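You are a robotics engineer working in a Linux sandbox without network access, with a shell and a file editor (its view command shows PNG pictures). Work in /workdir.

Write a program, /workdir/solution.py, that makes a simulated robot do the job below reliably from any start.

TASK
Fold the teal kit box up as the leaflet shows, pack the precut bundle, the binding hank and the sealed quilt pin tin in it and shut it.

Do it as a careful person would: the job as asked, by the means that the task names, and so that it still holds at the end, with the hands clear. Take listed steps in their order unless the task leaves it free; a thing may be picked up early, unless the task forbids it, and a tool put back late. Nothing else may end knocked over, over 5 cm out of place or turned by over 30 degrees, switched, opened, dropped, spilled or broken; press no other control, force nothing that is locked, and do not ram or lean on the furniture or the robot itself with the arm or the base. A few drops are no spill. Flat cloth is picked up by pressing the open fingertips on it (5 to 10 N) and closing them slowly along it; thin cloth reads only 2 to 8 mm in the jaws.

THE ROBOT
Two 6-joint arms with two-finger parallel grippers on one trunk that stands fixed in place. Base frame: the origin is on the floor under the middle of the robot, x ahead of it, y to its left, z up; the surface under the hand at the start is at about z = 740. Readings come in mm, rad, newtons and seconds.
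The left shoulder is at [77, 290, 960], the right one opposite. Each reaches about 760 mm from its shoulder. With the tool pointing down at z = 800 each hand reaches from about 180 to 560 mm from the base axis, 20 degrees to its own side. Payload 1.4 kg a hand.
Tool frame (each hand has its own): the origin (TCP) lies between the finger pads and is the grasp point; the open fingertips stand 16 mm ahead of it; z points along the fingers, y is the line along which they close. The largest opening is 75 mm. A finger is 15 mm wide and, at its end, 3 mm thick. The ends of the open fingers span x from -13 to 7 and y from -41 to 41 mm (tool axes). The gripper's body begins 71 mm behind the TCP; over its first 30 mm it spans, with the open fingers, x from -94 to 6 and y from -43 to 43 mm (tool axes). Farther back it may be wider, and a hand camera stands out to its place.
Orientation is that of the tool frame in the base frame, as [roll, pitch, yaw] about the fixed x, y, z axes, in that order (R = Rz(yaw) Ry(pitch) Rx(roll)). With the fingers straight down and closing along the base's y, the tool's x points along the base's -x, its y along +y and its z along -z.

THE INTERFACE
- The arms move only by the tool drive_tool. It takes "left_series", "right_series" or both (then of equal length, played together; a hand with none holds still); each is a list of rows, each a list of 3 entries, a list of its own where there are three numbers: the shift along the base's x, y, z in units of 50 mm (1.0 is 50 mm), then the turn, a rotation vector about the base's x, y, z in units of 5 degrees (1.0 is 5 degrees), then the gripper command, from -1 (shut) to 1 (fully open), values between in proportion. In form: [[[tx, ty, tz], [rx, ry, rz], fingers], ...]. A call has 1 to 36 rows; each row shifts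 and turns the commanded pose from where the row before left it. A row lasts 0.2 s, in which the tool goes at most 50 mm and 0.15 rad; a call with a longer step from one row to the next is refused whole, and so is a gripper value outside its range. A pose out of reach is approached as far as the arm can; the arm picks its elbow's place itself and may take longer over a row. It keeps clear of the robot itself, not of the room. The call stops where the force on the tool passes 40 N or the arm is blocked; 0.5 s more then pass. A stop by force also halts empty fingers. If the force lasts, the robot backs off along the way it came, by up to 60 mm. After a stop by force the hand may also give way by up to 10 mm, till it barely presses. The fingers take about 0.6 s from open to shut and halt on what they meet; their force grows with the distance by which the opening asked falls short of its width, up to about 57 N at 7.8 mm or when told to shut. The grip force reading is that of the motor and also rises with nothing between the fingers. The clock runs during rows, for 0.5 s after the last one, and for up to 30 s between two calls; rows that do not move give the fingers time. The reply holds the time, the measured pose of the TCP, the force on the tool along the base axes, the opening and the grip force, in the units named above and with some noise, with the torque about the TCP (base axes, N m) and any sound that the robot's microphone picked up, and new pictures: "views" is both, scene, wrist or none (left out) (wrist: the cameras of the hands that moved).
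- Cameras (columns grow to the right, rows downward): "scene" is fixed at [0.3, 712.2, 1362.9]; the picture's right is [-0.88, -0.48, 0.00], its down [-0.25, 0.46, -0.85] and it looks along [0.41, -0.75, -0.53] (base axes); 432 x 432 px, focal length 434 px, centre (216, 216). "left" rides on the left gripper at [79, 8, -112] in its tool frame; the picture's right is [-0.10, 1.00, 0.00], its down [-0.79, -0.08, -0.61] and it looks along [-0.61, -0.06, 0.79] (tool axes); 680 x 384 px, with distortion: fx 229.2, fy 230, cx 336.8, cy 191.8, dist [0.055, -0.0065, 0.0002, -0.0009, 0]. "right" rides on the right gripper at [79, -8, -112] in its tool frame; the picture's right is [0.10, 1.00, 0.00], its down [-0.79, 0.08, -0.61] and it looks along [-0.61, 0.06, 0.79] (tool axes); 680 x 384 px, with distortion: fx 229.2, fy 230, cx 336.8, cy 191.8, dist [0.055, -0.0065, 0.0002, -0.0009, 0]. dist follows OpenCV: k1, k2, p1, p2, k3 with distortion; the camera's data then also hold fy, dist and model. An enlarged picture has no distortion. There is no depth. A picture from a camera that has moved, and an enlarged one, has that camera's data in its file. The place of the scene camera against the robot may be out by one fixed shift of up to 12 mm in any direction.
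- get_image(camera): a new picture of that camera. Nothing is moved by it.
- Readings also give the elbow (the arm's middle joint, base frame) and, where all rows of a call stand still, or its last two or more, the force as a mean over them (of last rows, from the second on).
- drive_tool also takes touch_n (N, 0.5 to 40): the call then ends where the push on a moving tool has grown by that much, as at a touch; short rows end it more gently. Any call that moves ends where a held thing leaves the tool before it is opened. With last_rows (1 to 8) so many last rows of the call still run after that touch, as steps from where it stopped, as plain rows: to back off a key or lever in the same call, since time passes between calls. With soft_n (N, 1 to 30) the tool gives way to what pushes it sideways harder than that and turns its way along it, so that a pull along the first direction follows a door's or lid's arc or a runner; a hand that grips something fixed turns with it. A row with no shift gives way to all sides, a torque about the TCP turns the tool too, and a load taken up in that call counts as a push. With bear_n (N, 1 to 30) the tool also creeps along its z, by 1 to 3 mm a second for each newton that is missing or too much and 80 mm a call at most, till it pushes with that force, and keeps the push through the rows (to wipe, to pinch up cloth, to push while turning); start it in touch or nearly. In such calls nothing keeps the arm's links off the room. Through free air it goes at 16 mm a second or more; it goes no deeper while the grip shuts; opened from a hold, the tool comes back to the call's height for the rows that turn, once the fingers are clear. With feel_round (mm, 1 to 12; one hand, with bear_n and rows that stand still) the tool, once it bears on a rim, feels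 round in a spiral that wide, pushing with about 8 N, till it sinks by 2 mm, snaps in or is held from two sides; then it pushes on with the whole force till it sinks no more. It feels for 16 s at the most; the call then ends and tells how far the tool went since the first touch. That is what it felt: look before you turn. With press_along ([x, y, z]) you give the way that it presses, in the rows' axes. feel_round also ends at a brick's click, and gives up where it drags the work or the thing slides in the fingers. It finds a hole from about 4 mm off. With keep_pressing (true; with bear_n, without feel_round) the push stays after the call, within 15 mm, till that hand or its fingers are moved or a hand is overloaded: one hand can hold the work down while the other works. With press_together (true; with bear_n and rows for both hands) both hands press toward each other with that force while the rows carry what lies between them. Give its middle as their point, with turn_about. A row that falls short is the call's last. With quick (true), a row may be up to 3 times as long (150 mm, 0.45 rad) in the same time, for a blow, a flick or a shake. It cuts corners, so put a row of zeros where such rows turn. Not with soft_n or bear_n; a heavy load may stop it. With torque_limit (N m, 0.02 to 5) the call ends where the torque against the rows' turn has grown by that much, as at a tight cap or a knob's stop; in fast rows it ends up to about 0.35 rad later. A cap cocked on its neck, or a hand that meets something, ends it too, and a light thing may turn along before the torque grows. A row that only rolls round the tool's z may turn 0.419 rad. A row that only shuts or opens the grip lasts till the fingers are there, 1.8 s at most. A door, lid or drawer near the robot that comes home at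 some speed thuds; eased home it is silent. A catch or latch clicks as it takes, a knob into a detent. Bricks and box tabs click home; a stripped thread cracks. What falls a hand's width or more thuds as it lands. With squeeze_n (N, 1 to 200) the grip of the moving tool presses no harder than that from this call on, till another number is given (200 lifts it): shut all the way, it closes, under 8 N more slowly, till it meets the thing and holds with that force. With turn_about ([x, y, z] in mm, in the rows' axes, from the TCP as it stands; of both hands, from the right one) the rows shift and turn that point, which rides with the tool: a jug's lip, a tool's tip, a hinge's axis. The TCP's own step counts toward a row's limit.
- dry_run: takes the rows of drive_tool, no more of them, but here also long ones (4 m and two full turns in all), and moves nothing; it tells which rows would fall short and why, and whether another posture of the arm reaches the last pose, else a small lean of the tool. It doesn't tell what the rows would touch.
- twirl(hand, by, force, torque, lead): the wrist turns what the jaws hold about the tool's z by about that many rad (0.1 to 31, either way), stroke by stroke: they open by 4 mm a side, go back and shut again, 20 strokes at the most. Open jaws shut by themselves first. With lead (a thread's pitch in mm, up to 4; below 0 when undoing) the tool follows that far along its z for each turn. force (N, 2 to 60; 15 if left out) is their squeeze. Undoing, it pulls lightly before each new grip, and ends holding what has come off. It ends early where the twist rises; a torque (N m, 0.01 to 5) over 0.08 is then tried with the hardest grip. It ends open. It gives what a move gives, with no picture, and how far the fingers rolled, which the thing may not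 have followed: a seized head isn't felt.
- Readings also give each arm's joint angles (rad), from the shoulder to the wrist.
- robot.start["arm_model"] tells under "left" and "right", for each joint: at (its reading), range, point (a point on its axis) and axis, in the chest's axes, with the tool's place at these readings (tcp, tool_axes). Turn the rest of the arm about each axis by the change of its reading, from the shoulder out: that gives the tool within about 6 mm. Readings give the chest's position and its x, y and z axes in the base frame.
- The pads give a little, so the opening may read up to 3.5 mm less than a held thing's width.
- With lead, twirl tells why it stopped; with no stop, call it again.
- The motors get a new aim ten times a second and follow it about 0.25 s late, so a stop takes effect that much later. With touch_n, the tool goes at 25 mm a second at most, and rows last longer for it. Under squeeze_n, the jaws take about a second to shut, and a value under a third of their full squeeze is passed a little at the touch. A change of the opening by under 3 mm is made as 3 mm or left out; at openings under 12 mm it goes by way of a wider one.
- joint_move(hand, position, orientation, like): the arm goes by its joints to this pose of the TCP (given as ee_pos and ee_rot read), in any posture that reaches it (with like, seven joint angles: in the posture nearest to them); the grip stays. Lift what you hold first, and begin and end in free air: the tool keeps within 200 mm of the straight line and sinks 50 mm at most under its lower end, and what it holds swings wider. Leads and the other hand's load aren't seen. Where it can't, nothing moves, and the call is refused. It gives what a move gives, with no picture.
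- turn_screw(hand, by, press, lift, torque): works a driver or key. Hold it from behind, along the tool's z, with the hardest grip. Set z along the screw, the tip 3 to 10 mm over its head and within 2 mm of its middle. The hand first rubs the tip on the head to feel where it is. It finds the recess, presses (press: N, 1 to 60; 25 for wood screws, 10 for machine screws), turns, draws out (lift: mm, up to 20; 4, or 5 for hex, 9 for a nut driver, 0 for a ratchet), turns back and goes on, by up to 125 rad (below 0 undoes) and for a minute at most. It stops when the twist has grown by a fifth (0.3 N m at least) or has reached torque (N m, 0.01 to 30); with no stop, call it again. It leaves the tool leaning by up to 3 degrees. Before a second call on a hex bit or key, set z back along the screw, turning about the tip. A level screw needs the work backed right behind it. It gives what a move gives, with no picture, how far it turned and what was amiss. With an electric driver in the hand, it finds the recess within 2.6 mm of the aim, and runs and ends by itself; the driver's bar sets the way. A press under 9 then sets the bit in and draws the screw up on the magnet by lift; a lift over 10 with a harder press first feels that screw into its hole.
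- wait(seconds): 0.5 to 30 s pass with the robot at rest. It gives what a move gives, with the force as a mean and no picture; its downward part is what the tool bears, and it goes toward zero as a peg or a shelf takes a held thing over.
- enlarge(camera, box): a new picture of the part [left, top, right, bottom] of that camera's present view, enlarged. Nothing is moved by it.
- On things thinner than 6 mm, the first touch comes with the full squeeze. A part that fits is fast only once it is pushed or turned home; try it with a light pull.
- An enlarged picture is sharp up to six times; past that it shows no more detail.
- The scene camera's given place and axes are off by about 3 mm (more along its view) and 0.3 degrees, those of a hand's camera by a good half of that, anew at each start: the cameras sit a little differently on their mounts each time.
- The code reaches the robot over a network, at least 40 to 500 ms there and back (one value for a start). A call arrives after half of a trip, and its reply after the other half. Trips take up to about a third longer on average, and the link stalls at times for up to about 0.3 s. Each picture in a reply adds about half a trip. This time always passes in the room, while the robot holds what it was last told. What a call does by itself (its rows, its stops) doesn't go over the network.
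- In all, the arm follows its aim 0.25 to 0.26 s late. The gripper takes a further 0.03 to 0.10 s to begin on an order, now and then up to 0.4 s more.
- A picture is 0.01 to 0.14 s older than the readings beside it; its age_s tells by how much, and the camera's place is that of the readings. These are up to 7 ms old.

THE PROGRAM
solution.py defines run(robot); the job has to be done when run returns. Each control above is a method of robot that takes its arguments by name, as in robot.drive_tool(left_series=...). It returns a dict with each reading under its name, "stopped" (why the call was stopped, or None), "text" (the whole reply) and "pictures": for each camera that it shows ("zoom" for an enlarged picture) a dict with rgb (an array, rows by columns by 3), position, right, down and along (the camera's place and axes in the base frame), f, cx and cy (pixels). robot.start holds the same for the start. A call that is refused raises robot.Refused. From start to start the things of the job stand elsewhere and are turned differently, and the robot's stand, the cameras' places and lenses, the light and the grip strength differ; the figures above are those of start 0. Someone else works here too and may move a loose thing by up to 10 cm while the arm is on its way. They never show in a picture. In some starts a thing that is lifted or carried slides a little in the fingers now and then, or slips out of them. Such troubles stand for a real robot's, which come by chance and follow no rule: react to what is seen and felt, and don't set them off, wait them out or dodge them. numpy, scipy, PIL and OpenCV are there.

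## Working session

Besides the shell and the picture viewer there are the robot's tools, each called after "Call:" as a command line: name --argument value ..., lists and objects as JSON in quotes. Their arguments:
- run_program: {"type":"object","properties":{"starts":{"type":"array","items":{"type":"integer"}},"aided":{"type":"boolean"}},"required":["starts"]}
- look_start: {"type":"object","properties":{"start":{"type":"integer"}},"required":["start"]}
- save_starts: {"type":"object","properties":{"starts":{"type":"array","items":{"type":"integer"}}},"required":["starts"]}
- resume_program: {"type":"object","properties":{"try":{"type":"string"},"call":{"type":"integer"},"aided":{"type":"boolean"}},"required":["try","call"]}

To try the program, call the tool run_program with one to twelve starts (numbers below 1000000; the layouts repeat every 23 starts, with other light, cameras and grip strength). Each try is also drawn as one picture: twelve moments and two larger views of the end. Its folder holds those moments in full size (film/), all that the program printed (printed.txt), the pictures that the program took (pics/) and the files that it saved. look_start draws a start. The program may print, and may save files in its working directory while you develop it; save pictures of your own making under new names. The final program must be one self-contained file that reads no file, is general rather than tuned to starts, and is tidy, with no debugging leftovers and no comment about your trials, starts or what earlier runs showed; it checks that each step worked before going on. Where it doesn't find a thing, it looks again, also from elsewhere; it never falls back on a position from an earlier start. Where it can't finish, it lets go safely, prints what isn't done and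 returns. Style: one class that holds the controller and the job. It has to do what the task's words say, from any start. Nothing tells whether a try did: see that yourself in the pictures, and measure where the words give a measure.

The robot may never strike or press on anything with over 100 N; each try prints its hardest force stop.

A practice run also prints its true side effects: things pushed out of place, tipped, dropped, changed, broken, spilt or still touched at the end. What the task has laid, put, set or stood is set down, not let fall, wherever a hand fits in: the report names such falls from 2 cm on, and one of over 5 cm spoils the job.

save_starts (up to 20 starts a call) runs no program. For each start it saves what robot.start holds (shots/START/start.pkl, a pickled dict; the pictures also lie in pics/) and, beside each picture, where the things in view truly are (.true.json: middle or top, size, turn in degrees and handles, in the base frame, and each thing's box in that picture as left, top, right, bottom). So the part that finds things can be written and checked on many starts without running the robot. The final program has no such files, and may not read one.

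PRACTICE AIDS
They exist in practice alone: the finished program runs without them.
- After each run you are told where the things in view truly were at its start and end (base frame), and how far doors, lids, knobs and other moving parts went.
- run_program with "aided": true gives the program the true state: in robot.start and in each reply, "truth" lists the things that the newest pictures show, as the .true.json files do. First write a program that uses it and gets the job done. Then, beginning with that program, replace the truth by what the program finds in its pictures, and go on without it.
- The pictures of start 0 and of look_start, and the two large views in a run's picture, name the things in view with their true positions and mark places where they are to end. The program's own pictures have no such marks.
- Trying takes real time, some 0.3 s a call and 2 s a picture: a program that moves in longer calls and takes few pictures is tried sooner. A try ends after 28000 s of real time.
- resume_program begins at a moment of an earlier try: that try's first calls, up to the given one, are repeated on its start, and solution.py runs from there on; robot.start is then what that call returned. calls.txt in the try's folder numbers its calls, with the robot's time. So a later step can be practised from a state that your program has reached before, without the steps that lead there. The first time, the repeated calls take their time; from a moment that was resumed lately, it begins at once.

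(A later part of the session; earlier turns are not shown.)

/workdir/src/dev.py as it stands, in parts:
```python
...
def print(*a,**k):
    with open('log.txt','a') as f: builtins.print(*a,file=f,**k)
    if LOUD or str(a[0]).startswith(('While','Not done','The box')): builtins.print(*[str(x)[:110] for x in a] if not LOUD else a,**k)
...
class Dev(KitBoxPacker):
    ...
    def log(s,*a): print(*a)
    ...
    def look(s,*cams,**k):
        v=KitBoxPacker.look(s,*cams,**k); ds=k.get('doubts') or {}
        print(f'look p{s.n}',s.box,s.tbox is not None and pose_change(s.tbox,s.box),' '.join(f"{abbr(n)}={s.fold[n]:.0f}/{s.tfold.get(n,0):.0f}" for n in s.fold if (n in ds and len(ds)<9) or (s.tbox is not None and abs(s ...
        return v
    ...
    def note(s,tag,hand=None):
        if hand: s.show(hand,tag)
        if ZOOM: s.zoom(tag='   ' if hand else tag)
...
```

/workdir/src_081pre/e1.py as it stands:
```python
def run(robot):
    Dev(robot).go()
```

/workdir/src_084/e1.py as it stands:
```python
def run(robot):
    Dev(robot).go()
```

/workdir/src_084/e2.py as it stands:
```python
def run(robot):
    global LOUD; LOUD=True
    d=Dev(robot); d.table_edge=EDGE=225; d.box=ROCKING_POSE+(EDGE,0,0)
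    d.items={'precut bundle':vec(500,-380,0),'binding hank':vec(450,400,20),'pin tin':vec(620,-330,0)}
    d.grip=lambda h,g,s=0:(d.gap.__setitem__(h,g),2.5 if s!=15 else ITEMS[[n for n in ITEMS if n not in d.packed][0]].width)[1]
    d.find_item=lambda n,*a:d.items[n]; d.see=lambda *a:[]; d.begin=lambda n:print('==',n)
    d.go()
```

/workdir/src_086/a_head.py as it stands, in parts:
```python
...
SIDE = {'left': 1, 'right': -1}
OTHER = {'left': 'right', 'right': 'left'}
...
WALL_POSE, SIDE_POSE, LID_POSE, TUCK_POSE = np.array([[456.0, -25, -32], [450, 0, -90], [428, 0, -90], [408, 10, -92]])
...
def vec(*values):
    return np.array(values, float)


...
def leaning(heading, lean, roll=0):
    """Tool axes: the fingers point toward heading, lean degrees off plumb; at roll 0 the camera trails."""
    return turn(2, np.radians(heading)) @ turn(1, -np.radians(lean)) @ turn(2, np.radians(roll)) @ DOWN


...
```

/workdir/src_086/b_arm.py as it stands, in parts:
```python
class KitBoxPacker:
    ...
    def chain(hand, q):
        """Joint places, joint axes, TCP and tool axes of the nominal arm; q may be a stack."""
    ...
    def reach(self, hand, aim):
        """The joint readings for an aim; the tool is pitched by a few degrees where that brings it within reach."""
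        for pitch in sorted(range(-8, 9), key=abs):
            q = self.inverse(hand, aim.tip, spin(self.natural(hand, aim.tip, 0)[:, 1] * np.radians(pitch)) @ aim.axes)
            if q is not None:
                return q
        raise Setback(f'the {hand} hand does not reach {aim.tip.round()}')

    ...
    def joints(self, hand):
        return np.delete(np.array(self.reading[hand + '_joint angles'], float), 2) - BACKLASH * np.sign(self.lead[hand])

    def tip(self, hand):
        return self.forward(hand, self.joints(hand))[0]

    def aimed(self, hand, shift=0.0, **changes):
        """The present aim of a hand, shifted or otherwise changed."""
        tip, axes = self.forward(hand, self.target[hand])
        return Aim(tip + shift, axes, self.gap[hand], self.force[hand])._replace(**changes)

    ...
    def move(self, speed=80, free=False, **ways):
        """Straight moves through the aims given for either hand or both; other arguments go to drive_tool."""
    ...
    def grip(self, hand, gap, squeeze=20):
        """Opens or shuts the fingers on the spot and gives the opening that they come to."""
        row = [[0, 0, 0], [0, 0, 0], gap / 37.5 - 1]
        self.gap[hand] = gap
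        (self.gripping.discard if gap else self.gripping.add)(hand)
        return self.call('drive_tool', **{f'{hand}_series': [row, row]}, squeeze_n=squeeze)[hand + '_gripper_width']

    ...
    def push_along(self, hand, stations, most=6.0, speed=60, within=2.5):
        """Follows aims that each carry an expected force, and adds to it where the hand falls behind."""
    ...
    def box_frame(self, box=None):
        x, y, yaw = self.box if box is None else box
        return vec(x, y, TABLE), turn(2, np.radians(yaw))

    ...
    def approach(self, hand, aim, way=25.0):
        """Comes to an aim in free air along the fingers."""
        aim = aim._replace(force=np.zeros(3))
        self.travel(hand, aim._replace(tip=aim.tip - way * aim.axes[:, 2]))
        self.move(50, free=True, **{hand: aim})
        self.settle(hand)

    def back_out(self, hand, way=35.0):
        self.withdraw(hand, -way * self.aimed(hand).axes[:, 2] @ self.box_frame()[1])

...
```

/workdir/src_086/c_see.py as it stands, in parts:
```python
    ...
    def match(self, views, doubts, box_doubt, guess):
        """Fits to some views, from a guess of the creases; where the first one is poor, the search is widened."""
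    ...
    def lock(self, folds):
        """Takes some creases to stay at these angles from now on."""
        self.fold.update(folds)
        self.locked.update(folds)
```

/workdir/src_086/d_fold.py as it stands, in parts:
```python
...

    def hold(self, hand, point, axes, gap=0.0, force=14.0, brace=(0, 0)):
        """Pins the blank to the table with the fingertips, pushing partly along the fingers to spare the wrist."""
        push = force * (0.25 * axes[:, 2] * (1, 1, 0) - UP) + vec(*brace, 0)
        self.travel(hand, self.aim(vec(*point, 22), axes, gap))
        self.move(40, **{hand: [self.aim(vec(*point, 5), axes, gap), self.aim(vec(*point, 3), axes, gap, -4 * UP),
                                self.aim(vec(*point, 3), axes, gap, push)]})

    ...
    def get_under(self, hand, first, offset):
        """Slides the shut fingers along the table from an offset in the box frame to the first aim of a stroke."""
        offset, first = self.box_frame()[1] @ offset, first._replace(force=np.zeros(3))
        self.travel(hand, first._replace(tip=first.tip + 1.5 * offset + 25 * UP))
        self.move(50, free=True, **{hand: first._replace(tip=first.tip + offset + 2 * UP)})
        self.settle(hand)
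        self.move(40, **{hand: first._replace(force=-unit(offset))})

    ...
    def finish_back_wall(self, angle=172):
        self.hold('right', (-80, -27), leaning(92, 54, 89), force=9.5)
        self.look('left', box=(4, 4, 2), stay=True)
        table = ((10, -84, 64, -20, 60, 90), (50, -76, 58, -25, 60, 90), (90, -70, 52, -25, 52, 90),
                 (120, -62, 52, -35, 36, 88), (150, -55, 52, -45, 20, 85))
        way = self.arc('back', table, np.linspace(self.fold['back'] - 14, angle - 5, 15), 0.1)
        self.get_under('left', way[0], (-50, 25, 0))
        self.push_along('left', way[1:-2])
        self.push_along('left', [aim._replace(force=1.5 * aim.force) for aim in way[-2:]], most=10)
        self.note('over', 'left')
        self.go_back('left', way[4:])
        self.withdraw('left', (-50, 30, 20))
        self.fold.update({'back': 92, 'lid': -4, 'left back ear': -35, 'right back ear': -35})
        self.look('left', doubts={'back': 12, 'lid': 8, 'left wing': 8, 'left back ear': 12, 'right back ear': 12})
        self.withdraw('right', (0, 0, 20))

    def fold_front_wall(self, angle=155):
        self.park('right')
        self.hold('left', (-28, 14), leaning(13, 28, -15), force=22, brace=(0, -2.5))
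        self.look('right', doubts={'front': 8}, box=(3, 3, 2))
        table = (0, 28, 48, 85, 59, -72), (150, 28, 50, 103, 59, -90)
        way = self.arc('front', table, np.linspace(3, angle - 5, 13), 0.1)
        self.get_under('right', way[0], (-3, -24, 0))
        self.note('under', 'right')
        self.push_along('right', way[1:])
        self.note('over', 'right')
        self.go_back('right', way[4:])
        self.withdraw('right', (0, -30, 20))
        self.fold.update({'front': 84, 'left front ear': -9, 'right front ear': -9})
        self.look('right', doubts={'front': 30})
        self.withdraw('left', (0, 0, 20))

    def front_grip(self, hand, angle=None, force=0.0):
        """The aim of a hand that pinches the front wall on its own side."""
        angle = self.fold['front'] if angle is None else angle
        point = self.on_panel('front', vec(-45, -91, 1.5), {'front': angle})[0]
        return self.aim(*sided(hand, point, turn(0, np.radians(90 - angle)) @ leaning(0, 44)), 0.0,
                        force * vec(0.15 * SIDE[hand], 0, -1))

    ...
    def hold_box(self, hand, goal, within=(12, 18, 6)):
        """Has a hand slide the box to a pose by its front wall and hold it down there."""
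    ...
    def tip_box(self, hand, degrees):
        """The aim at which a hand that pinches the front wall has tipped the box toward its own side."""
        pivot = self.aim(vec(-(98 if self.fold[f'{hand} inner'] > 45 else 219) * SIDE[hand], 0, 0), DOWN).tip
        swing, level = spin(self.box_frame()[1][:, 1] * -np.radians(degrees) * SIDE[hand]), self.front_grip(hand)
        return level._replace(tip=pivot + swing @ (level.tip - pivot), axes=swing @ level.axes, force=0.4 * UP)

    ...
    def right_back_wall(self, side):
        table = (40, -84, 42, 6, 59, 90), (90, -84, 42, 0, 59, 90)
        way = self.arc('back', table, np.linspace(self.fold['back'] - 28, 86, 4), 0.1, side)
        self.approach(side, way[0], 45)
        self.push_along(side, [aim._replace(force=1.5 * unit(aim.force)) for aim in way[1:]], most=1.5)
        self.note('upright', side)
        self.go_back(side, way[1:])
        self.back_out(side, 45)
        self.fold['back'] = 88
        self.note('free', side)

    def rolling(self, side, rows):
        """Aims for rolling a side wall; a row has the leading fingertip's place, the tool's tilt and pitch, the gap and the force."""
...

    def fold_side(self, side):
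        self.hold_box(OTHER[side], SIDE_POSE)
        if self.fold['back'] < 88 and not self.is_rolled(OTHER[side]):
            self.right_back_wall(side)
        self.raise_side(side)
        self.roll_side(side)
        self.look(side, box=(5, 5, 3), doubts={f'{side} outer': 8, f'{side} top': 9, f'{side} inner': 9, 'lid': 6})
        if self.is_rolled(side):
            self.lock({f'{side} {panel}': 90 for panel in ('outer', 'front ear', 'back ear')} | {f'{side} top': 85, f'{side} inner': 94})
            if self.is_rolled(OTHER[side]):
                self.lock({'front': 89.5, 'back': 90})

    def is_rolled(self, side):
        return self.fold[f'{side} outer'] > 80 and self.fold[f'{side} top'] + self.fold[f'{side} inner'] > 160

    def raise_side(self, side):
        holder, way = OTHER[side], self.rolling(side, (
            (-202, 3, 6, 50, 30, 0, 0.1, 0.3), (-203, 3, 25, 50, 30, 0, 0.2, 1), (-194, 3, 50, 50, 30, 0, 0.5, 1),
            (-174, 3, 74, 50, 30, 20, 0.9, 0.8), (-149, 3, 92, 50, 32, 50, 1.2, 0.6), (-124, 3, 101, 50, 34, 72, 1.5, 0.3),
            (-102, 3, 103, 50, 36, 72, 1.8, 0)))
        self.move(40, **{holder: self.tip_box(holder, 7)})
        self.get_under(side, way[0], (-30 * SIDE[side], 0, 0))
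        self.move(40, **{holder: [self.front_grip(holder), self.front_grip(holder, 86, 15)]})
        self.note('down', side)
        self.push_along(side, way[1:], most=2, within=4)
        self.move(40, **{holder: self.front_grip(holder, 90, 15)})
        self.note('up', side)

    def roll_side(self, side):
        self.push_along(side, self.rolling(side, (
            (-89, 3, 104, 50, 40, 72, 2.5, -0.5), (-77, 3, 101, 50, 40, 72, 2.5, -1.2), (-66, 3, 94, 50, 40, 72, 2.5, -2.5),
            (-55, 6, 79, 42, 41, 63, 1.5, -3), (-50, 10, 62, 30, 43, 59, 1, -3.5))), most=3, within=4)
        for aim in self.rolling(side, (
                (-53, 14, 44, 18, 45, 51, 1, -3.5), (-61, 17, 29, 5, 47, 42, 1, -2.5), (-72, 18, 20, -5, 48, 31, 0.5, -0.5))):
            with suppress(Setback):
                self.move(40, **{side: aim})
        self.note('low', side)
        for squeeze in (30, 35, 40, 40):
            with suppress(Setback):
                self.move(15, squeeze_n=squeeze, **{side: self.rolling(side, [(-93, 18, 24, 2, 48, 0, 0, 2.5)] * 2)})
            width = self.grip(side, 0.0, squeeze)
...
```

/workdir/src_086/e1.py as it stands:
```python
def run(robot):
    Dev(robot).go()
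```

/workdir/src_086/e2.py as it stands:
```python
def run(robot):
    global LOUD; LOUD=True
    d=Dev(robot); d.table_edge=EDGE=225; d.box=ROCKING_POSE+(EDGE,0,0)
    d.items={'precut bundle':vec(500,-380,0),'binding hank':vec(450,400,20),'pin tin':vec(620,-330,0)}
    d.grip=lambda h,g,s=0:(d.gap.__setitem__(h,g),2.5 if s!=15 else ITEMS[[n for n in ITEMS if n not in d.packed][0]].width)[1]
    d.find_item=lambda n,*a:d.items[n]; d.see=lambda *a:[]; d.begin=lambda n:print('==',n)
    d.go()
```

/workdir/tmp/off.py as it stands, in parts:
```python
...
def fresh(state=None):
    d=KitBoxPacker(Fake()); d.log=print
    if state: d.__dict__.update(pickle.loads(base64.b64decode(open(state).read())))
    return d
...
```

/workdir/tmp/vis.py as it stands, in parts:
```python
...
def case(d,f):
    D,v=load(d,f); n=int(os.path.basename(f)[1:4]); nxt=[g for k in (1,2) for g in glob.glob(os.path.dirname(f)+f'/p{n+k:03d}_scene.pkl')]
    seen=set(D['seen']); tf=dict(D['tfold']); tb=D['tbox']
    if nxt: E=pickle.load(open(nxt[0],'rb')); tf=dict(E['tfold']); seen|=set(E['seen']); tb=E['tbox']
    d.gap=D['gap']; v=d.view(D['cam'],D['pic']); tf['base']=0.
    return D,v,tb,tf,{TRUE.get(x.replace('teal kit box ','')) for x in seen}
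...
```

```bash
cd /workdir; python3 - <<'E'
p='src/d_fold.py'; s=open(p).read()
def rep(a,b):
    global s
    assert s.count(a)==1,a
    s=s.replace(a,b)
rep("""    def hold(self, hand, point, axes, gap=0.0, force=14.0, brace=(0, 0)):""","""    def hold(self, hand, point, axes, gap, force, brace=(0, 0)):""")
rep("""        self.hold('right', (-80, -27), leaning(92, 54, 89), force=9.5)
        self.look('left', box=(4, 4, 2), stay=True)
        table = ((10, -84, 64, -20, 60, 90), (50, -76, 58, -25, 60, 90), (90, -70, 52, -25, 52, 90),
                 (120, -62, 52, -35, 36, 88), (150, -55, 52, -45, 20, 85))
""","""        \"\"\"The right hand holds from low in front, under the sweep of the lid, with its wrist clear of the robot's body.\"\"\"
        spot = -64, -27
        for heading in range(92, 105, 3):
            tool = leaning(heading, 53, 88)
            if self.chain('right', self.reach('right', self.aim(vec(*spot, 3), tool)))[0][3, 0] > 222:
                break
        self.hold('right', spot, tool, 0.0, 11, brace=(0, 0.8))
        self.look('left', box=(4, 4, 2), stay=True)
        table = ((10, -84, 64, -20, 60, 90), (45, -75, 58, -25, 60, 90), (90, -75, 52, -25, 52, 90),
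                 (120, -74, 52, -35, 36, 88), (150, -64, 52, -45, 20, 85))
""")
rep("leaning(13, 28, -15), force=22, brace=(0, -2.5))","leaning(13, 28, -15), 0.0, 22, brace=(0, -2.5))")
rep("np.linspace(self.fold['back'] - 28, 86, 4), 0.1, side)","np.linspace(self.fold['back'] - 28, 91, 4), 0.1, side)")
rep("for aim in way[1:]], most=1.5)","for aim in way[1:]], most=1.5, within=2)")
a=s.index("    def fold_side(self"); 
s=s[:a]+'''    def fold_side(self, side):
        self.hold_box(OTHER[side], SIDE_POSE)
        if not self.is_rolled(OTHER[side]):
            self.right_back_wall(side)
        self.raise_side(side)
        self.roll_side(side)
        outer, top, inner = names = [f'{side} {panel}' for panel in ('outer', 'top', 'inner')]
        self.look(side, box=(5, 5, 3), doubts=dict.fromkeys(names + ['lid'], 8), rival={outer: 50, top: 47, inner: 63})
        if self.is_rolled(side):
            self.lock({outer: 90, top: 85, inner: 94, f'{side} front ear': 90, f'{side} back ear': 90})
            if self.is_rolled(OTHER[side]):
                self.lock({'front': 89.5, 'back': 90})

    def is_rolled(self, side):
        return self.fold[f'{side} outer'] > 80 and 160 < self.fold[f'{side} top'] + self.fold[f'{side} inner'] < 205

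    def raise_side(self, side):
        """Raises a side flap; where it lies flat, the holding hand tips the box to let the fingers under it."""
        holder, way = OTHER[side], self.rolling(side, (
            (-202, 3, 6, 50, 30, 0, 0.1, 0.3), (-203, 3, 25, 50, 30, 0, 0.2, 1), (-194, 3, 50, 50, 30, 0, 0.5, 1),
            (-174, 3, 74, 50, 30, 20, 0.9, 0.8), (-149, 3, 92, 50, 32, 50, 1.2, 0.6), (-124, 3, 101, 50, 34, 72, 1.5, 0.3),
            (-102, 3, 103, 50, 36, 72, 1.8, 0)))
        if self.fold[f'{side} outer'] < 25:
            self.move(40, **{holder: self.tip_box(holder, 7)})
            self.get_under(side, way[0], (-30 * SIDE[side], 0, 0))
        else:
            self.approach(side, way[1])
        self.move(40, **{holder: [self.front_grip(holder), self.front_grip(holder, 86, 15)]})
        self.note('down', side)
        self.push_along(side, way[1:], most=2, within=4)
        self.move(40, **{holder: self.front_grip(holder, 88, 15)})
        self.note('up', side)

    def roll_side(self, side):
        """Curls the raised flap over the ears, and pinches and presses it until both of its tabs have clicked."""
        heard = self.clicks
        self.push_along(side, self.rolling(side, (
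            (-89, 3, 104, 50, 40, 72, 2.5, -0.5), (-77, 3, 101, 50, 40, 72, 2.5, -1.2), (-66, 3, 94, 50, 40, 72, 2.5, -2.5),
            (-55, 6, 79, 42, 41, 63, 1.5, -3), (-50, 10, 62, 30, 43, 59, 1, -3.5))), most=3, within=4)
        self.press_through(side, 40, self.rolling(side, ((-53, 14, 44, 18, 45, 51, 1, -3.5), (-61, 17, 29, 5, 47, 42, 1, -2.5))))
        for _ in range(3):
            self.press_through(side, 40, self.rolling(side, [(-72, 18, 20, -5, 48, 31, 0.5, -0.5)]))
            self.note('low', side)
            for squeeze in (30, 35, 40, 40):
                self.press_through(side, 15, self.rolling(side, [(-93, 18, 24, 2, 48, 0, 0, 2.5)]), squeeze_n=squeeze)
                if self.grip(side, 0.0, squeeze) < 11:
                    break
            self.note('pinch', side)
            self.press_side(side, 18, 48, (6, 12, 18, 24))
            self.grip(side, 30.0)
            self.press_side(side, 29, 54, (1, 9, 18))
            if self.clicks > heard + 1:
                break
        self.back_out(side, 65)
        self.fold.update({f'{side} {panel}': 90 for panel in ('outer', 'top', 'inner', 'front ear', 'back ear')}, front=89, back=89)

    def press_through(self, hand, speed, aims, **options):
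        """Goes on to each of some aims, even if the card stopped the hand short of the one before."""
        for aim in aims:
            with suppress(Setback):
                self.move(speed, **{hand: aim}, **options)

    def press_side(self, side, y, pitch, forces):
        """Presses on the rolled wall with the palm, harder and harder until its tabs click."""
        heard = self.clicks
        for force in forces:
            aim, = self.rolling(side, [(-94.5, y, 21 - 0.7 * force, 0, pitch, 0, 0, 0)])
            self.press_through(side, 20, [aim._replace(gap=self.gap[side], force=force * self.box_frame()[1] @ (0, 0.3, -1))])
            self.note('press %s' % self.reading[side + '_contact_force'], side)
            if self.clicks > heard + 1:
                break
        self.move(40, **{side: self.aimed(side, self.tip(side) - self.aimed(side).tip, force=np.zeros(3))})
'''
open(p,'w').write(s)
E
cat tmp/w7.py; cat tmp/vis.py | head -30; cat src/d_shut.py
```

```text
exec(open('/workdir/tmp/vis.py').read())
d=fresh(); ims=[]
for run,ns in (('085_start17',(180,181)),('080_start14',(166,167)),('080_start9',(159,160)),('080_start17',(167,168)),('084_start17',(239,240))):
    vs=[]
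    for n in ns:
        f,=glob.glob(f'/workdir/runs/{run}/p{n:03d}_*.pkl'); D,v,tb,tf,seen=case(d,f); vs.append(v); d.target={h:d.joints(h) for h in SIDE}
    d.box=D['box']; d.fold=dict.fromkeys(PANELS,90.); d.fold.update(base=0,lid=90,tuck=88); d.locked=set(PANELS)-{'lid','tuck'}
    for s in SIDE: d.fold.update({f'{s} top':85,f'{s} inner':94,f'{s} wing':92})
    print(run,tb,'true opening %.1f'%(180-tf['back']-tf['lid']))
    for g in (80,85,90,93):
        d.fold['lid']=g; d.fold['tuck']=178-g
        F=d.fit(vs,{'lid':5,'tuck':5},(6,6,3)); print('  ',g,F.found.sum(),F.expected.sum(),F.box,{k:round(v,1) for k,v in F.folds.items()})
        if g==90 and run in('085_start17','080_start9'): ims+=[ovfit(d,F,i,1.4) for i in (0,1)]
sheet(ims,2)
exec(open('/workdir/tmp/off.py').read())
import time,os
TRUE={'front wall':'front','back wall':'back','lid':'lid','tuck flap':'tuck'}
for s_ in SIDE:
    for a_,b_ in (('front ear','front ear'),('back ear','back ear'),('outer wall','outer'),('wall top','top'),('inner wall','inner'),('lid wing','wing')): TRUE[f'{s_} {a_}']=f'{s_} {b_}'
def abbr(n): return ''.join(w[0] for w in n.split()) if ' ' in n else n
def case(d,f):
    D,v=load(d,f); n=int(os.path.basename(f)[1:4]); nxt=[g for k in (1,2) for g in glob.glob(os.path.dirname(f)+f'/p{n+k:03d}_scene.pkl')]
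    seen=set(D['seen']); tf=dict(D['tfold']); tb=D['tbox']
    if nxt: E=pickle.load(open(nxt[0],'rb')); tf=dict(E['tfold']); seen|=set(E['seen']); tb=E['tbox']
    d.gap=D['gap']; v=d.view(D['cam'],D['pic']); tf['base']=0.
    return D,v,tb,tf,{TRUE.get(x.replace('teal kit box ','')) for x in seen}
def overlay(d,v,box,folds,k=1):
    im=cv2.resize(v.rgb,None,fx=k,fy=k); A,S=d.placed_panels(box,folds); h=cv2.resize(v.hidden,None,fx=k,fy=k)>0; im[h]=im[h]*.6+vec(60,0,60)
    E=d.edges_seen(v,A,S,d.silhouette(v,A,S))
    for u,w in zip(E.pixel,E.width): cv2.circle(im,tuple(np.round((u+.5)*k-.5).astype(int).tolist()),1,(255,0,255) if w else (255,60,0),-1)
    return im
def ovfit(d,F,i=0,k=1.5):
    v=F.views[i]; im=cv2.resize(v.rgb,None,fx=k,fy=k); A,S=d.placed_panels(F.box,F.folds); h=cv2.resize(v.hidden,None,fx=k,fy=k)>0; im[h]=im[h]*.6+vec(60,0,60)
    E=d.edges_seen(v,A,S,d.silhouette(v,A,S)); M=d.match_edges(v,E,3); good={tuple(f) for f,p,n in zip(M.flat,M.pixel,M.normal) if abs((p-E.pixel[np.flatnonzero((E.flat==f).all(1))[0]])@n)<1.5}
    for u,w,f in zip(E.pixel,E.width,E.flat): cv2.circle(im,tuple(np.round((u+.5)*k-.5).astype(int).tolist()),2,(255,255,0) if tuple(f) in good else (255,0,255) if w else (255,0,0),-1)
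    return im

    # ---------------------------------------------------------------- shutting the box

    def straddle(self, side, name, folds, x, y, lean, gap=0.0, ahead=None):
        """An aim with a panel between the fingers, which come from one side and lean so far off the panel's y.

        The place is one on the flat blank, as for the left side; ahead sets the finger on the inner face off the panel.
        """
        axes, shift = self.panel_frames(folds)[name]
        point, tool = sided(side, vec(x, y, 1.5 if ahead is None else 1.5 + ahead - gap / 2), leaning(0, lean))
        return self.aim(axes @ point + shift, axes @ turn(0, -np.pi / 2) @ tool, gap)

    def along_lid(self, side, force, folds=None):
        """A force given in the axes of the lid, as for the left side."""
        return self.box_frame()[1] @ self.panel_frames(folds)['lid'][0] @ (vec(SIDE[side], 1, 1) * force)

    def bend_wing(self, side):
        """Pinches a wing and turns it forward with the wrist."""
        name = f'{side} wing'

        def at(angle, gap=0.0):
            return self.straddle(side, name, {name: angle}, -111, 179, 60, gap)

        self.approach(side, at(self.fold[name] + 8, 44), 45)
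        self.log('width', self.grip(side, 0.0, 55))
        self.move(50, **{side: [at(angle) for angle in np.linspace(self.fold[name] + 8, 111, 7)]})
        self.note('over', side)
        self.move(50, **{side: [at(90), at(66)]})
        self.grip(side, 30.0)
        self.back_out(side, 45)
        self.fold[name] = 60
        self.note('free')

    def crimp(self, side, rows, lean, folds=None):
        """Sweeps a bent flap over with the front finger and then pinches it flat against the lid."""
        way = [self.straddle(side, 'lid', folds, x, y, lean, gap, ahead)._replace(force=self.along_lid(side, force, folds))
               for x, y, ahead, gap, *force in rows]
        self.approach(side, way[0], 30)
        self.push_along(side, way[1:3], most=3, within=4)
        self.note('part', side)
        self.push_along(side, way[3:-1], most=3, within=4)
        self.note('swept', side)
        self.move(30, squeeze_n=25, **{side: way[-1]})
        self.log('width', self.grip(side, 0.0, 25))
        self.note('flat', side)

    def fold_wing(self, side):
        self.hold_box(OTHER[side], LID_POSE)
        if self.fold[f'{side} wing'] < 45:
            self.bend_wing(side)
        self.crimp(side, ((-124, 172, 28, 52, 0, 0, 0), (-100, 172, 28, 50, 0.8, 0, 0.2), (-87, 172, 30, 48, 2, 0, 0),
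                          (-74, 172, 30, 40, 3, 0, -0.5), (-62, 172, 27, 32, 3, 0, 0), (-62, 172, 1.5, 0, 1.2, 0, 0)), 68)
        self.move(40, **{side: self.straddle(side, 'lid', None, -72, 172, 68, 48, 32)})
        self.back_out(side, 60)
        self.fold[f'{side} wing'] = 92
        self.look(side, box=(3, 3, 2), doubts={'lid': 6, f'{side} wing': 12})
        if self.fold[f'{side} wing'] >= 80:
            self.lock({f'{side} wing': 92})

    def bend_tuck(self):
        """Pinches the tuck and bends it with the wrist while the lid is laid back under the hand."""
        def at(back, ahead, force=0.0, pull=0.0, gap=0.0):
            folds = {'lid': 90 - self.fold['back'] - back, 'tuck': back + ahead}
            return self.straddle('right', 'tuck', folds, -20, 254, 30, gap)._replace(force=self.along_lid('right', (0, pull, -force), folds))

        self.hold_box('left', TUCK_POSE, (7, 18, 3))
        back = 97 - self.fold['back'] - self.fold['lid']
        self.approach('right', at(back, 22, gap=50), 40)
        self.move(30, squeeze_n=55, right=at(back, 22, 0.7))
        self.log('width', self.grip('right', 0.0, 55))
        self.move(left=self.aimed('left', force=self.force['left'] - 2.5 * self.box_frame()[1][:, 1]))
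        with suppress(Setback):
            self.move(50, right=[at(*row) for row in ((25, 32, 2.5), (37, 42, 3.3), (48, 54, 4, 0.5), (57, 64, 4.6, 1.7), (59, 66, 4.7, 2.2))])
        self.note('over', 'right')
        self.move(60, right=[at(*row) for row in ((55, 50, 2), (40, 42, 0), (18, 52, -1), (-2, 60, -2))], left=[self.front_grip('left', 88, 15)] * 4)
        self.note('back', 'right')
        self.move(right=at(8, 62, gap=44))
        self.back_out('right', 50)
        self.fold.update(lid=-13, tuck=65)
        self.let_go_box()
        self.look('left', 'right', box=(5, 5, 3), doubts={'lid': 10, 'tuck': 12})

    def opening(self):
        return 180 - self.fold['back'] - self.fold['lid']

    def astride(self, opening, tuck, seat=0.0, press=1.3, off=0.0):
        """The aim of the right hand with one fingertip on the tuck and the other on the lid, or so far off them.

        It pushes toward the lid's hinge with seat and shuts the lid with press.
        """
        folds, high = {'lid': 180 - self.fold['back'] - opening, 'tuck': tuck}, np.clip((opening - 45) / 55, 0, 1)
        front, back = (self.on_panel(name, vec(10, np.interp(opening, (13, 34, 45, 100), places), 0), folds)[0]
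                       for name, places in (('tuck', (259.5, 265, 265, 261)), ('lid', (206, 212, 212, 215))))
        pitched, lean, skew = turn(0, np.arctan2(back[2] - front[2], back[1] - front[1])), 36 + 41 * high, 24 * high
        aim = self.aim((front + back) / 2 + pitched[:, 2] * (off + 6 * np.sin(np.radians(lean))), pitched @ leaning(180 - skew, lean))
        return aim._replace(gap=np.linalg.norm(back - front), force=self.along_lid('left', (0, -seat, press), folds))

    def lower_lid(self):
        """Takes the roof that lid and tuck form between the fingertips and brings it down until the tuck nears the front wall."""
        start, tuck = self.opening(), self.fold['tuck']
        self.approach('right', self.astride(start, tuck, off=14), 30)
        self.note('above', 'right')
        for opening in np.linspace(start, 36, 2 + int(max(start - 36, 0) / 10)):
            more, seat, press = (np.interp(opening, (36, 75, 90, 105), row) for row in ((5, 14, 16, 8), (1, 2.2, 2.5, 1), (1.3, 0.7, 0.4, 0)))
            self.move(40, right=self.astride(opening, tuck + more, seat, press))
            self.note('roof', 'right')
        self.fold.update(lid=144 - self.fold['back'], tuck=tuck + 5)

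    def tuck_in(self):
        """Bends the tuck in between the fingertips, while the left hand backs the box, and lowers it behind the front wall."""
        self.look('left', box=(10, 10, 4), doubts={'lid': 5, 'tuck': 8})
        if abs(self.opening() - 40) > 12:
            raise Setback('the lid has not come down with the hand')
        stop, depth = self.aim(vec(-5, 62, 42), turn(0, np.radians(-16)) @ leaning(0, 55)), self.box_frame()[1][:, 1]
        self.approach('left', stop._replace(tip=stop.tip + 15 * depth), 30)
        self.move(20, left=stop)
        self.note('stop', 'left')
        for row in ((37, 82, 2.2, 1), (37, 92, 3.5, 0.7), (36, 102, 4.4, 0.5), (35, 111, 4.8, 0.4), (34, 119, 4.8, 0.4),
                    (29, 119, 3.7, 0.9), (22, 118, 2.8, 1.6), (13, 114, 1.2, 2.4)):
            aim = self.astride(*row)
            with suppress(Slip):
                self.move(30, right=aim, left=stop._replace(force=-0.55 * depth * (depth @ aim.force)))
            self.note('seat', 'right')
        self.fold.update(lid=165 - self.fold['back'], tuck=114)
        self.withdraw('left', (-25, 20, 60))

    def on_lid(self, opening, force=0.0, off=0.0):
        point, inward = self.on_panel('lid', vec(-30, 208, -off), {'lid': 180 - self.fold['back'] - opening})
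        return self.aim(point, leaning(0, 40), 0.0, force * inward)

    def shut_lid(self):
        self.let_go_box()
        if self.opening() > 22:
            self.park('left')
            self.lower_lid()
            self.tuck_in()
        start = self.opening()
        self.approach('left', self.on_lid(start, off=16), 25)
        self.move(30, left=[self.on_lid(start), self.on_lid(start - 3, 3.5)])
        self.note('held', 'left')
        if self.force['right'].any():
            with suppress(Slip):
                self.back_out('right', 50)
            self.note('out', 'right')
        self.move(25, left=[self.on_lid(start / 3, 5), self.on_lid(-2, 12)])
        self.note('home', 'left')
        self.withdraw('left', (-20, 0, 50))
        self.note('off', 'left')
        self.fold.update(lid=50, tuck=62)
        self.look('left', 'right', box=(10, 10, 4), doubts={'lid': 9, 'tuck': 6}, rival={'lid': 90, 'tuck': 88})
```

```bash
cd /workdir; cat > tmp/x3.py <<'E'
exec(open('/workdir/tmp/vis.py').read())
import re
d=fresh()
for f in sorted(glob.glob('/workdir/runs/086_start*/log.txt')):
    t=open(f).read()
    for blk in re.split(r'===== ',t):
        if not blk.startswith('roll the'): continue
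        side=blk.split()[2]; m=re.findall(r'^look p(\d+)',blk,re.M)
        if not m: continue
        g,=glob.glob(os.path.dirname(f)+f'/p{int(m[-1]):03d}_*.pkl'); D,v,tb,tf,seen=case(d,g); d.target={h:d.joints(h) for h in SIDE}
        d.box=D['box']; d.fold=dict(D['fold']); d.locked=set()
        if side=='left': d.locked={f'right {p}' for p in('outer','top','inner','front ear','back ear')}
        o,tp,i=N=[f'{side} {p}' for p in('outer','top','inner')]; db=dict.fromkeys(N+['lid'],8)
        out=[]
        for guess in ({},{o:50,tp:47,i:63}):
            F=max(d.match([v],db,(5,5,3),guess),key=lambda F:F.found.sum()-.6*F.expected.sum())
            out.append(f"{F.found.sum()}/{F.expected.sum()} {F.found.sum()-.6*F.expected.sum():.0f} "+'/'.join(f'{F.folds[n]:.0f}' for n in N))
        print(f[14:-8],side[0],'true','/'.join(f'{tf[n]:.0f}' for n in N),'|',' | '.join(out))
E
python3 tmp/x3.py; ./mk.sh src/e2.py && python3 dry.py | tail -5; ./mk.sh src/e1.py
```

```text
086_start1 r true 90/88/91 | 213/226 77 93/88/87 | 201/206 77 89/47/64
086_start1 l true 90/88/91 | 195/222 62 88/99/98 | 154/173 50 90/47/64
086_start10 r true 90/80/99 | 214/233 74 86/96/96 | 194/209 69 89/47/64
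086_start10 l true 90/88/91 | 206/237 64 96/81/96 | 149/161 52 90/48/64
086_start12 r true 90/88/91 | 213/227 77 92/88/90 | 211/224 77 90/47/63
086_start12 l true 90/90/90 | 185/206 61 87/97/98 | 165/188 52 90/48/63
086_start16 r true 90/88/91 | 160/182 51 89/93/91 | 147/172 44 91/49/65
086_start16 l true 90/89/90 | 223/254 71 92/91/89 | 149/159 54 91/47/64
086_start3 r true 90/88/91 | 177/202 56 97/89/89 | 183/200 63 91/46/64
086_start3 l true 90/88/91 | 163/186 51 90/92/90 | 146/173 42 90/48/63
086_start4 r true 90/82/98 | 231/235 90 91/89/90 | 233/241 88 87/43/59
086_start4 l true 90/88/91 | 147/178 40 87/98/95 | 133/147 45 91/52/67
086_start5 r true 52/47/65 | 83/105 20 52/56/69 | 84/99 25 53/51/60
086_start5 l true 49/22/56 | 169/258 14 83/91/92 | 156/229 19 52/47/62
086_start6 r true 51/48/66 | 178/198 59 52/38/75 | 184/192 69 52/48/64
086_start6 l true 52/43/69 | 141/172 38 91/93/106 | 140/157 46 53/50/66
== roll the right wall
== roll the right wall
Not done: roll the right wall, fold the left back ear in, fold the left front ear in, roll the left wall, pack the precut bundle, pack the binding hank, pack the pin tin, fold the left wing, fold the right wing, fold the tuck, shut the lid.

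dry ok
```

```bash
cd /workdir; python3 - <<'E'
p='src/d_fold.py'; s=open(p).read()
def rep(a,b):
    global s
    assert s.count(a)==1,a
    s=s.replace(a,b)
a=s.index("        self.roll_side(side)\n        outer, top"); b=s.index("    def raise_side(")
s=s[:a]+'''        outer, top, inner = (f'{side} {panel}' for panel in ('outer', 'top', 'inner'))
        rolled = {outer: 90, top: 85, inner: 94, f'{side} front ear': 90, f'{side} back ear': 90}
        self.fold.update({outer: 50, top: 47, inner: 63})
        if self.roll_side(side):
            self.fold.update(rolled, front=89, back=89)
        self.look(side, box=(5, 5, 3), doubts={outer: 10, 'lid': 6}, rival=None if self.is_rolled(side) else rolled)
        if self.is_rolled(side):
            self.lock(rolled)
            if self.is_rolled(OTHER[side]):
                self.lock({'front': 89.5, 'back': 90})

    def is_rolled(self, side):
        """A side wall stays upright only with its tabs in their slots."""
        return self.fold[f'{side} outer'] > 75

'''+s[b:]
rep('''        self.fold.update({f'{side} {panel}': 90 for panel in ('outer', 'top', 'inner', 'front ear', 'back ear')}, front=89, back=89)
''','''        return self.clicks > heard + 1
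''')
rep('''and pinches and presses it until both of its tabs have clicked."""''','''and pinches and presses it; tells whether both of its tabs have clicked."""''')
open(p,'w').write(s)
E
cat dry.py src/e2.py
```

```text
# runs solution.py without physics: checks reach and routes
import sys,pickle,os,numpy as np
os.makedirs('/workdir/tmp/dry',exist_ok=True); os.chdir('/workdir/tmp/dry')
G={'__name__':'x'}; exec(compile(open('/workdir/solution.py').read(),'solution.py','exec'),G); A=G['Aided']; K=G['KitBoxPacker']
V='-v' in sys.argv; LOW=[]
def play(s,paths,free=False,**o):
    for h,p in paths.items():
        Q=np.array([x[0] for x in p]); room=min(s.joint_room(q) for q in Q); C=s.clearances(h,Q,max(x[1] for x in p)); C[:,1,s.spheres(h,Q[:1],0)[1]<30]=99; c=C.min((0,2)).round()
        cs,rs=s.spheres(h,Q,max(x[1] for x in p)); m=cs[...,2]-rs<764; LOW.append((sys._getframe(3).f_code.co_name,len(s.packed)+s.is_rolled('left'),np.c_[cs[m],np.broadcast_to(rs,m.shape)[m]]))
        s.target[h],s.gap[h],s.force[h]=p[-1]; s.command[h]=p[-1][0]
        if V or room<.08 or c[1:].min()<0: print('   ',sys._getframe(2).f_code.co_name,sys._getframe(2).f_lineno,h,len(p),s.in_box(s.tip(h)).round(),'room %.2f'%room,c)
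A.play=play; A.joints=lambda s,h:s.target[h] if hasattr(s,'target') and h in s.target else np.delete(np.array(s.reading[h+'_joint angles'],float),2)
A.look=lambda s,*a,**k:s.fold.update(k.get('rival') or {}) or []; A.note=lambda s,*a,**k:None; A.call=lambda s,*a,**k:s.reading; A.show=lambda *a:None; A.trace=lambda *a:None; A.angles=lambda *a:None; A.zoom=lambda *a,**k:None; A.mark=lambda s,n:print('mark',n); A.take=lambda *a:None; A.resume_exactly=lambda s,h:s.adrift.discard(h); A.log=lambda s,*a:None if a and a[0] in('resync','      ') else print(*a); A.DRY=True
class R: Refused=RuntimeError; start=pickle.load(open('/workdir/shots/19/start.pkl','rb'))
G['run'](R()); print('dry ok')
pickle.dump(LOW,open('/workdir/tmp/low.pkl','wb'))
def run(robot):
    global LOUD; LOUD=True
    d=Dev(robot); d.table_edge=EDGE=225; d.box=ROCKING_POSE+(EDGE,0,0)
    d.items={'precut bundle':vec(500,-380,0),'binding hank':vec(450,400,20),'pin tin':vec(620,-330,0)}
    d.grip=lambda h,g,s=0:(d.gap.__setitem__(h,g),2.5 if s!=15 else ITEMS[[n for n in ITEMS if n not in d.packed][0]].width)[1]
    d.find_item=lambda n,*a:d.items[n]; d.see=lambda *a:[]; d.begin=lambda n:print('==',n)
    d.go()
```

```bash
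cd /workdir; ./mk.sh src/e2.py && python3 dry.py | tail -50 | cut -c1-120; ./mk.sh src/e1.py
```

```text
== start the front and the back wall
== fold the back wall up
== fold the front wall up
== fold the right back ear in
== fold the right front ear in
== roll the right wall
== fold the left back ear in
== fold the left front ear in
== roll the left wall
== pack the precut bundle
miss [ 0. -0.] 0.0
== pack the binding hank
miss [0. 0.] 0.0
== pack the pin tin
miss [ 0. -0.] 0.0
== fold the left wing
width 2.5
width 2.5
== fold the right wing
width 2.5
width 2.5
== fold the tuck
width 2.5
== shut the lid
The box is folded, packed and shut.

dry ok
```

Call:
run_program --starts '[2,5,6,7,8,21,11,15,18,19,20,22]' --aided true

```text
start 2: the program ran to its end; ended at 1700 s after 807 calls; force stops 1, the hardest at 40 N; side effects: none; picture: runs/088_start2/film.png
truly, at the start (base frame, mm): teal kit box middle [470.0, -6.0, 741.0], turned 171.0 degrees; precut bundle middle [428.0, -388.0, 749.0], turned -169.0 degrees; teal kit box inside top [470.0, -10.0, 743.0], turned 171.0 degrees; binding hank middle [381.0, 271.0, 748.0], turned 124.0 degrees; sealed quilt pin tin middle [564.0, -302.0, 748.0], turned -106.0 degrees; teal kit box right lid wing middle [336.0, -163.0, 741.0], turned to 0.0 degrees (shut 90.0, open 0.0); teal kit box right front ear middle [364.0, 98.0, 741.0], turned to -0.0 degrees (shut 90.0, open 0.0); teal kit box right wall top middle [312.0, 19.0, 741.0], turned to 0.0 degrees (shut 90.0, open 0.0); teal kit box right outer wall middle [344.0, 14.0, 741.0], turned to -0.0 degrees (shut 90.0, open 0.0); teal kit box right inner wall middle [281.0, 24.0, 741.0], turned to 0.0 degrees (shut 90.0, open 0.0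); teal kit box lid middle [443.0, -179.0, 741.0], turned to -0.0 degrees (shut 90.0, open 0.0); teal kit box tuck flap middle [430.0, -260.0, 741.0], turned to -0.0 degrees (shut 90.0, open 0.0); teal kit box right back ear middle [337.0, -73.0, 741.0], turned to 0.0 degrees (shut 90.0, open 0.0); teal kit box back wall middle [456.0, -94.0, 741.0], turned to -0.0 degrees (shut 90.0, open 0.0); teal kit box front wall middle [484.0, 80.0, 741.0], turned to 0.0 degrees (shut 90.0, open 0.0); teal kit box left lid wing middle [550.0, -197.0, 741.0], turned to 0.0 degrees (shut 90.0, open 0.0)
truly, at the end (base frame, mm): teal kit box middle [414.0, 24.0, 741.0], turned -86.0 degrees; teal kit box left wall top middle [407.0, 119.0, 800.0], turned to 80.5 degrees (shut 90.0, open 0.0); teal kit box left outer wall middle [407.0, 122.0, 771.0], turned to 89.6 degrees (shut 90.0, open 0.0); teal kit box left inner wall middle [407.0, 115.0, 772.0], turned to 98.7 degrees (shut 90.0, open 0.0); teal kit box left lid wing middle [408.0, 108.0, 776.0], turned to 96.2 degrees (shut 90.0, open 0.0); teal kit box right wall top middle [421.0, -71.0, 800.0], turned to 80.4 degrees (shut 90.0, open 0.0); teal kit box right outer wall middle [421.0, -74.0, 771.0], turned to 89.6 degrees (shut 90.0, open 0.0); teal kit box right inner wall middle [421.0, -67.0, 772.0], turned to 98.8 degrees (shut 90.0, open 0.0); teal kit box lid middle [415.0, 24.0, 797.0], turned to 91.5 degrees (shut 90.0, open 0.0); teal kit box front wall middle [355.0, 19.0, 770.0], turned to 89.3 degrees (shut 90.0, open 0.0); teal kit box tuck flap middle [358.0, 20.0, 769.0], turned to 88.0 degrees (shut 90.0, open 0.0); teal kit box back wall middle [472.0, 28.0, 771.0], turned to 90.8 degrees (shut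 90.0, open 0.0); folded t-shirt middle [380.0, -645.0, 771.0], turned -89.0 degrees; folded t-shirt middle [383.0, -641.0, 750.0], turned -91.0 degrees
truly, parts that move: teal kit box right lid wing turns from 90 (shut) to 0 (open) degrees: 0 at the start, -7.7 to 172 on the way, 96.4 at the end; teal kit box right front ear turns from 90 (shut) to 0 (open) degrees: -0 at the start, -36.3 to 161.5 on the way, 89.5 at the end; teal kit box right wall top turns from 90 (shut) to 0 (open) degrees: 0 at the start, 0 to 88.9 on the way, 80.4 at the end; teal kit box right outer wall turns from 90 (shut) to 0 (open) degrees: -0 at the start, -1.2 to 90.6 on the way, 89.6 at the end; teal kit box right inner wall turns from 90 (shut) to 0 (open) degrees: 0 at the start, 0 to 110.6 on the way, 98.8 at the end; teal kit box lid turns from 90 (shut) to 0 (open) degrees: -0 at the start, -50.6 to 91.5 on the way, 91.5 at the end; teal kit box tuck flap turns from 90 (shut) to 0 (open) degrees: -0 at the start, -8.5 to 121.7 on the way, 88 at the end; teal kit box right back ear turns from 90 (shut) to 0 (open) degrees: 0 at the start, -41.8 to 172 on the way, 89.5 at the end
While trying to put the binding hank aside: the binding hank is no longer where it was.
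The box is folded, packed and shut.
sl@737

start 5: the program ran to its end; ended at 1555 s after 905 calls; force stops 1, the hardest at 40 N; side effects: none; picture: runs/088_start5/film.png
truly, at the start (base frame, mm): teal kit box middle [494.0, -114.0, 741.0], turned 47.0 degrees; precut bundle middle [437.0, -497.0, 749.0], turned -69.0 degrees; teal kit box inside top [491.0, -111.0, 743.0], turned 47.0 degrees; binding hank middle [392.0, 183.0, 748.0], turned -110.0 degrees; sealed quilt pin tin middle [553.0, -367.0, 748.0], turned 127.0 degrees; teal kit box left lid wing middle [291.0, -75.0, 741.0], turned to 0.0 degrees (shut 90.0, open 0.0); teal kit box tuck flap middle [305.0, 60.0, 741.0], turned to -0.0 degrees (shut 90.0, open 0.0); teal kit box lid middle [366.0, 4.0, 741.0], turned to -0.0 degrees (shut 90.0, open 0.0); teal kit box left back ear middle [348.0, -144.0, 741.0], turned to 0.0 degrees (shut 90.0, open 0.0); teal kit box back wall middle [429.0, -54.0, 741.0], turned to -0.0 degrees (shut 90.0, open 0.0); teal kit box right lid wing middle [438.0, 85.0, 741.0], turned to 0.0 degrees (shut 90.0, open 0.0); teal kit box left outer wall middle [407.0, -208.0, 741.0], turned to -0.0 degrees (shut 90.0, open 0.0); teal kit box left wall top middle [385.0, -232.0, 741.0], turned to 0.0 degrees (shut 90.0, open 0.0); teal kit box left inner wall middle [364.0, -255.0, 741.0], turned to 0.0 degrees (shut 90.0, open 0.0); teal kit box right back ear middle [512.0, 34.0, 741.0], turned to 0.0 degrees (shut 90.0, open 0.0); folded t-shirt middle [430.0, -695.0, 771.0], turned -89.0 degrees
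truly, at the end (base frame, mm): teal kit box left wall top middle [404.0, 119.0, 800.0], turned to 88.6 degrees (shut 90.0, open 0.0); teal kit box left outer wall middle [404.0, 122.0, 771.0], turned to 89.5 degrees (shut 90.0, open 0.0); teal kit box left inner wall middle [405.0, 115.0, 771.0], turned to 90.7 degrees (shut 90.0, open 0.0); teal kit box left lid wing middle [406.0, 110.0, 776.0], turned to 93.5 degrees (shut 90.0, open 0.0); teal kit box right wall top middle [423.0, -70.0, 800.0], turned to 88.9 degrees (shut 90.0, open 0.0); teal kit box right outer wall middle [423.0, -74.0, 771.0], turned to 89.5 degrees (shut 90.0, open 0.0); teal kit box right inner wall middle [423.0, -67.0, 771.0], turned to 90.4 degrees (shut 90.0, open 0.0); teal kit box lid middle [414.0, 24.0, 797.0], turned to 91.5 degrees (shut 90.0, open 0.0); teal kit box front wall middle [355.0, 18.0, 770.0], turned to 89.3 degrees (shut 90.0, open 0.0); teal kit box tuck flap middle [358.0, 19.0, 769.0], turned to 88.0 degrees (shut 90.0, open 0.0); teal kit box back wall middle [472.0, 30.0, 771.0], turned to 90.8 degrees (shut 90.0, open 0.0); folded t-shirt middle [430.0, -695.0, 771.0], turned -89.0 degrees; folded t-shirt middle [433.0, -691.0, 750.0], turned -91.0 degrees
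truly, parts that move: teal kit box left lid wing turns from 90 (shut) to 0 (open) degrees: 0 at the start, -1.2 to 172 on the way, 93.5 at the end; teal kit box tuck flap turns from 90 (shut) to 0 (open) degrees: -0 at the start, -9.9 to 121.4 on the way, 88 at the end; teal kit box lid turns from 90 (shut) to 0 (open) degrees: -0 at the start, -50.2 to 91.5 on the way, 91.5 at the end; teal kit box left back ear turns from 90 (shut) to 0 (open) degrees: 0 at the start, -76.8 to 172 on the way, 89.5 at the end; teal kit box back wall turns from 90 (shut) to 0 (open) degrees: -0 at the start, -1.8 to 160.8 on the way, 90.8 at the end; teal kit box right lid wing turns from 90 (shut) to 0 (open) degrees: 0 at the start, -0.5 to 172 on the way, 93.1 at the end; teal kit box left outer wall turns from 90 (shut) to 0 (open) degrees: -0 at the start, -1.6 to 90.5 on the way, 89.5 at the end; teal kit box left wall top turns from 90 (shut) to 0 (open) degrees: 0 at the start, -0.2 to 99.4 on the way, 88.6 at the end
While trying to fold the front wall up: a move was cut short (stopped in row 1 (left hand): the force on the t
While trying to pack the precut bundle: the precut bundle is no longer where it was.
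The box is folded, packed and shut.
sl@834

start 6: the program ran to its end; ended at 1468 s after 784 calls; force stops 0; side effects: none; picture: runs/088_start6/film.png
truly, at the start (base frame, mm): teal kit box middle [556.0, -23.0, 741.0], turned 128.0 degrees; precut bundle middle [513.0, -376.0, 749.0], turned 61.0 degrees; teal kit box inside top [553.0, -26.0, 743.0], turned 128.0 degrees; binding hank middle [514.0, 280.0, 748.0], turned -102.0 degrees; sealed quilt pin tin middle [407.0, -305.0, 748.0], turned -92.0 degrees; teal kit box right inner wall middle [438.0, 128.0, 741.0], turned to 0.0 degrees (shut 90.0, open 0.0); teal kit box right back ear middle [413.0, 19.0, 741.0], turned to 0.0 degrees (shut 90.0, open 0.0); teal kit box right wall top middle [458.0, 103.0, 741.0], turned to 0.0 degrees (shut 90.0, open 0.0); teal kit box right lid wing middle [351.0, -45.0, 741.0], turned to 0.0 degrees (shut 90.0, open 0.0); teal kit box right outer wall middle [478.0, 77.0, 741.0], turned to -0.0 degrees (shut 90.0, open 0.0); teal kit box tuck flap middle [353.0, -181.0, 741.0], turned to -0.0 degrees (shut 90.0, open 0.0); teal kit box lid middle [418.0, -130.0, 741.0], turned to -0.0 degrees (shut 90.0, open 0.0); teal kit box right front ear middle [550.0, 125.0, 741.0], turned to -0.0 degrees (shut 90.0, open 0.0); teal kit box back wall middle [486.0, -77.0, 741.0], turned to -0.0 degrees (shut 90.0, open 0.0); teal kit box left lid wing middle [483.0, -217.0, 741.0], turned to 0.0 degrees (shut 90.0, open 0.0); teal kit box front wall middle [625.0, 31.0, 741.0], turned to 0.0 degrees (shut 90.0, open 0.0)
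truly, at the end (base frame, mm): teal kit box left wall top middle [414.0, 111.0, 800.0], turned to 88.9 degrees (shut 90.0, open 0.0); teal kit box left outer wall middle [414.0, 114.0, 771.0], turned to 89.5 degrees (shut 90.0, open 0.0); teal kit box left inner wall middle [414.0, 107.0, 771.0], turned to 90.4 degrees (shut 90.0, open 0.0); teal kit box left lid wing middle [415.0, 101.0, 776.0], turned to 93.9 degrees (shut 90.0, open 0.0); teal kit box right wall top middle [420.0, -79.0, 800.0], turned to 80.7 degrees (shut 90.0, open 0.0); teal kit box right outer wall middle [420.0, -83.0, 771.0], turned to 89.6 degrees (shut 90.0, open 0.0); teal kit box right inner wall middle [419.0, -76.0, 772.0], turned to 98.5 degrees (shut 90.0, open 0.0); teal kit box right lid wing middle [420.0, -70.0, 776.0], turned to 93.5 degrees (shut 90.0, open 0.0); teal kit box lid middle [417.0, 16.0, 797.0], turned to 91.5 degrees (shut 90.0, open 0.0); teal kit box front wall middle [357.0, 14.0, 770.0], turned to 89.3 degrees (shut 90.0, open 0.0); teal kit box tuck flap middle [361.0, 14.0, 769.0], turned to 88.0 degrees (shut 90.0, open 0.0); teal kit box back wall middle [475.0, 18.0, 771.0], turned to 90.8 degrees (shut 90.0, open 0.0); folded t-shirt middle [480.0, -645.0, 771.0], turned -89.0 degrees; folded t-shirt middle [483.0, -641.0, 750.0], turned -91.0 degrees
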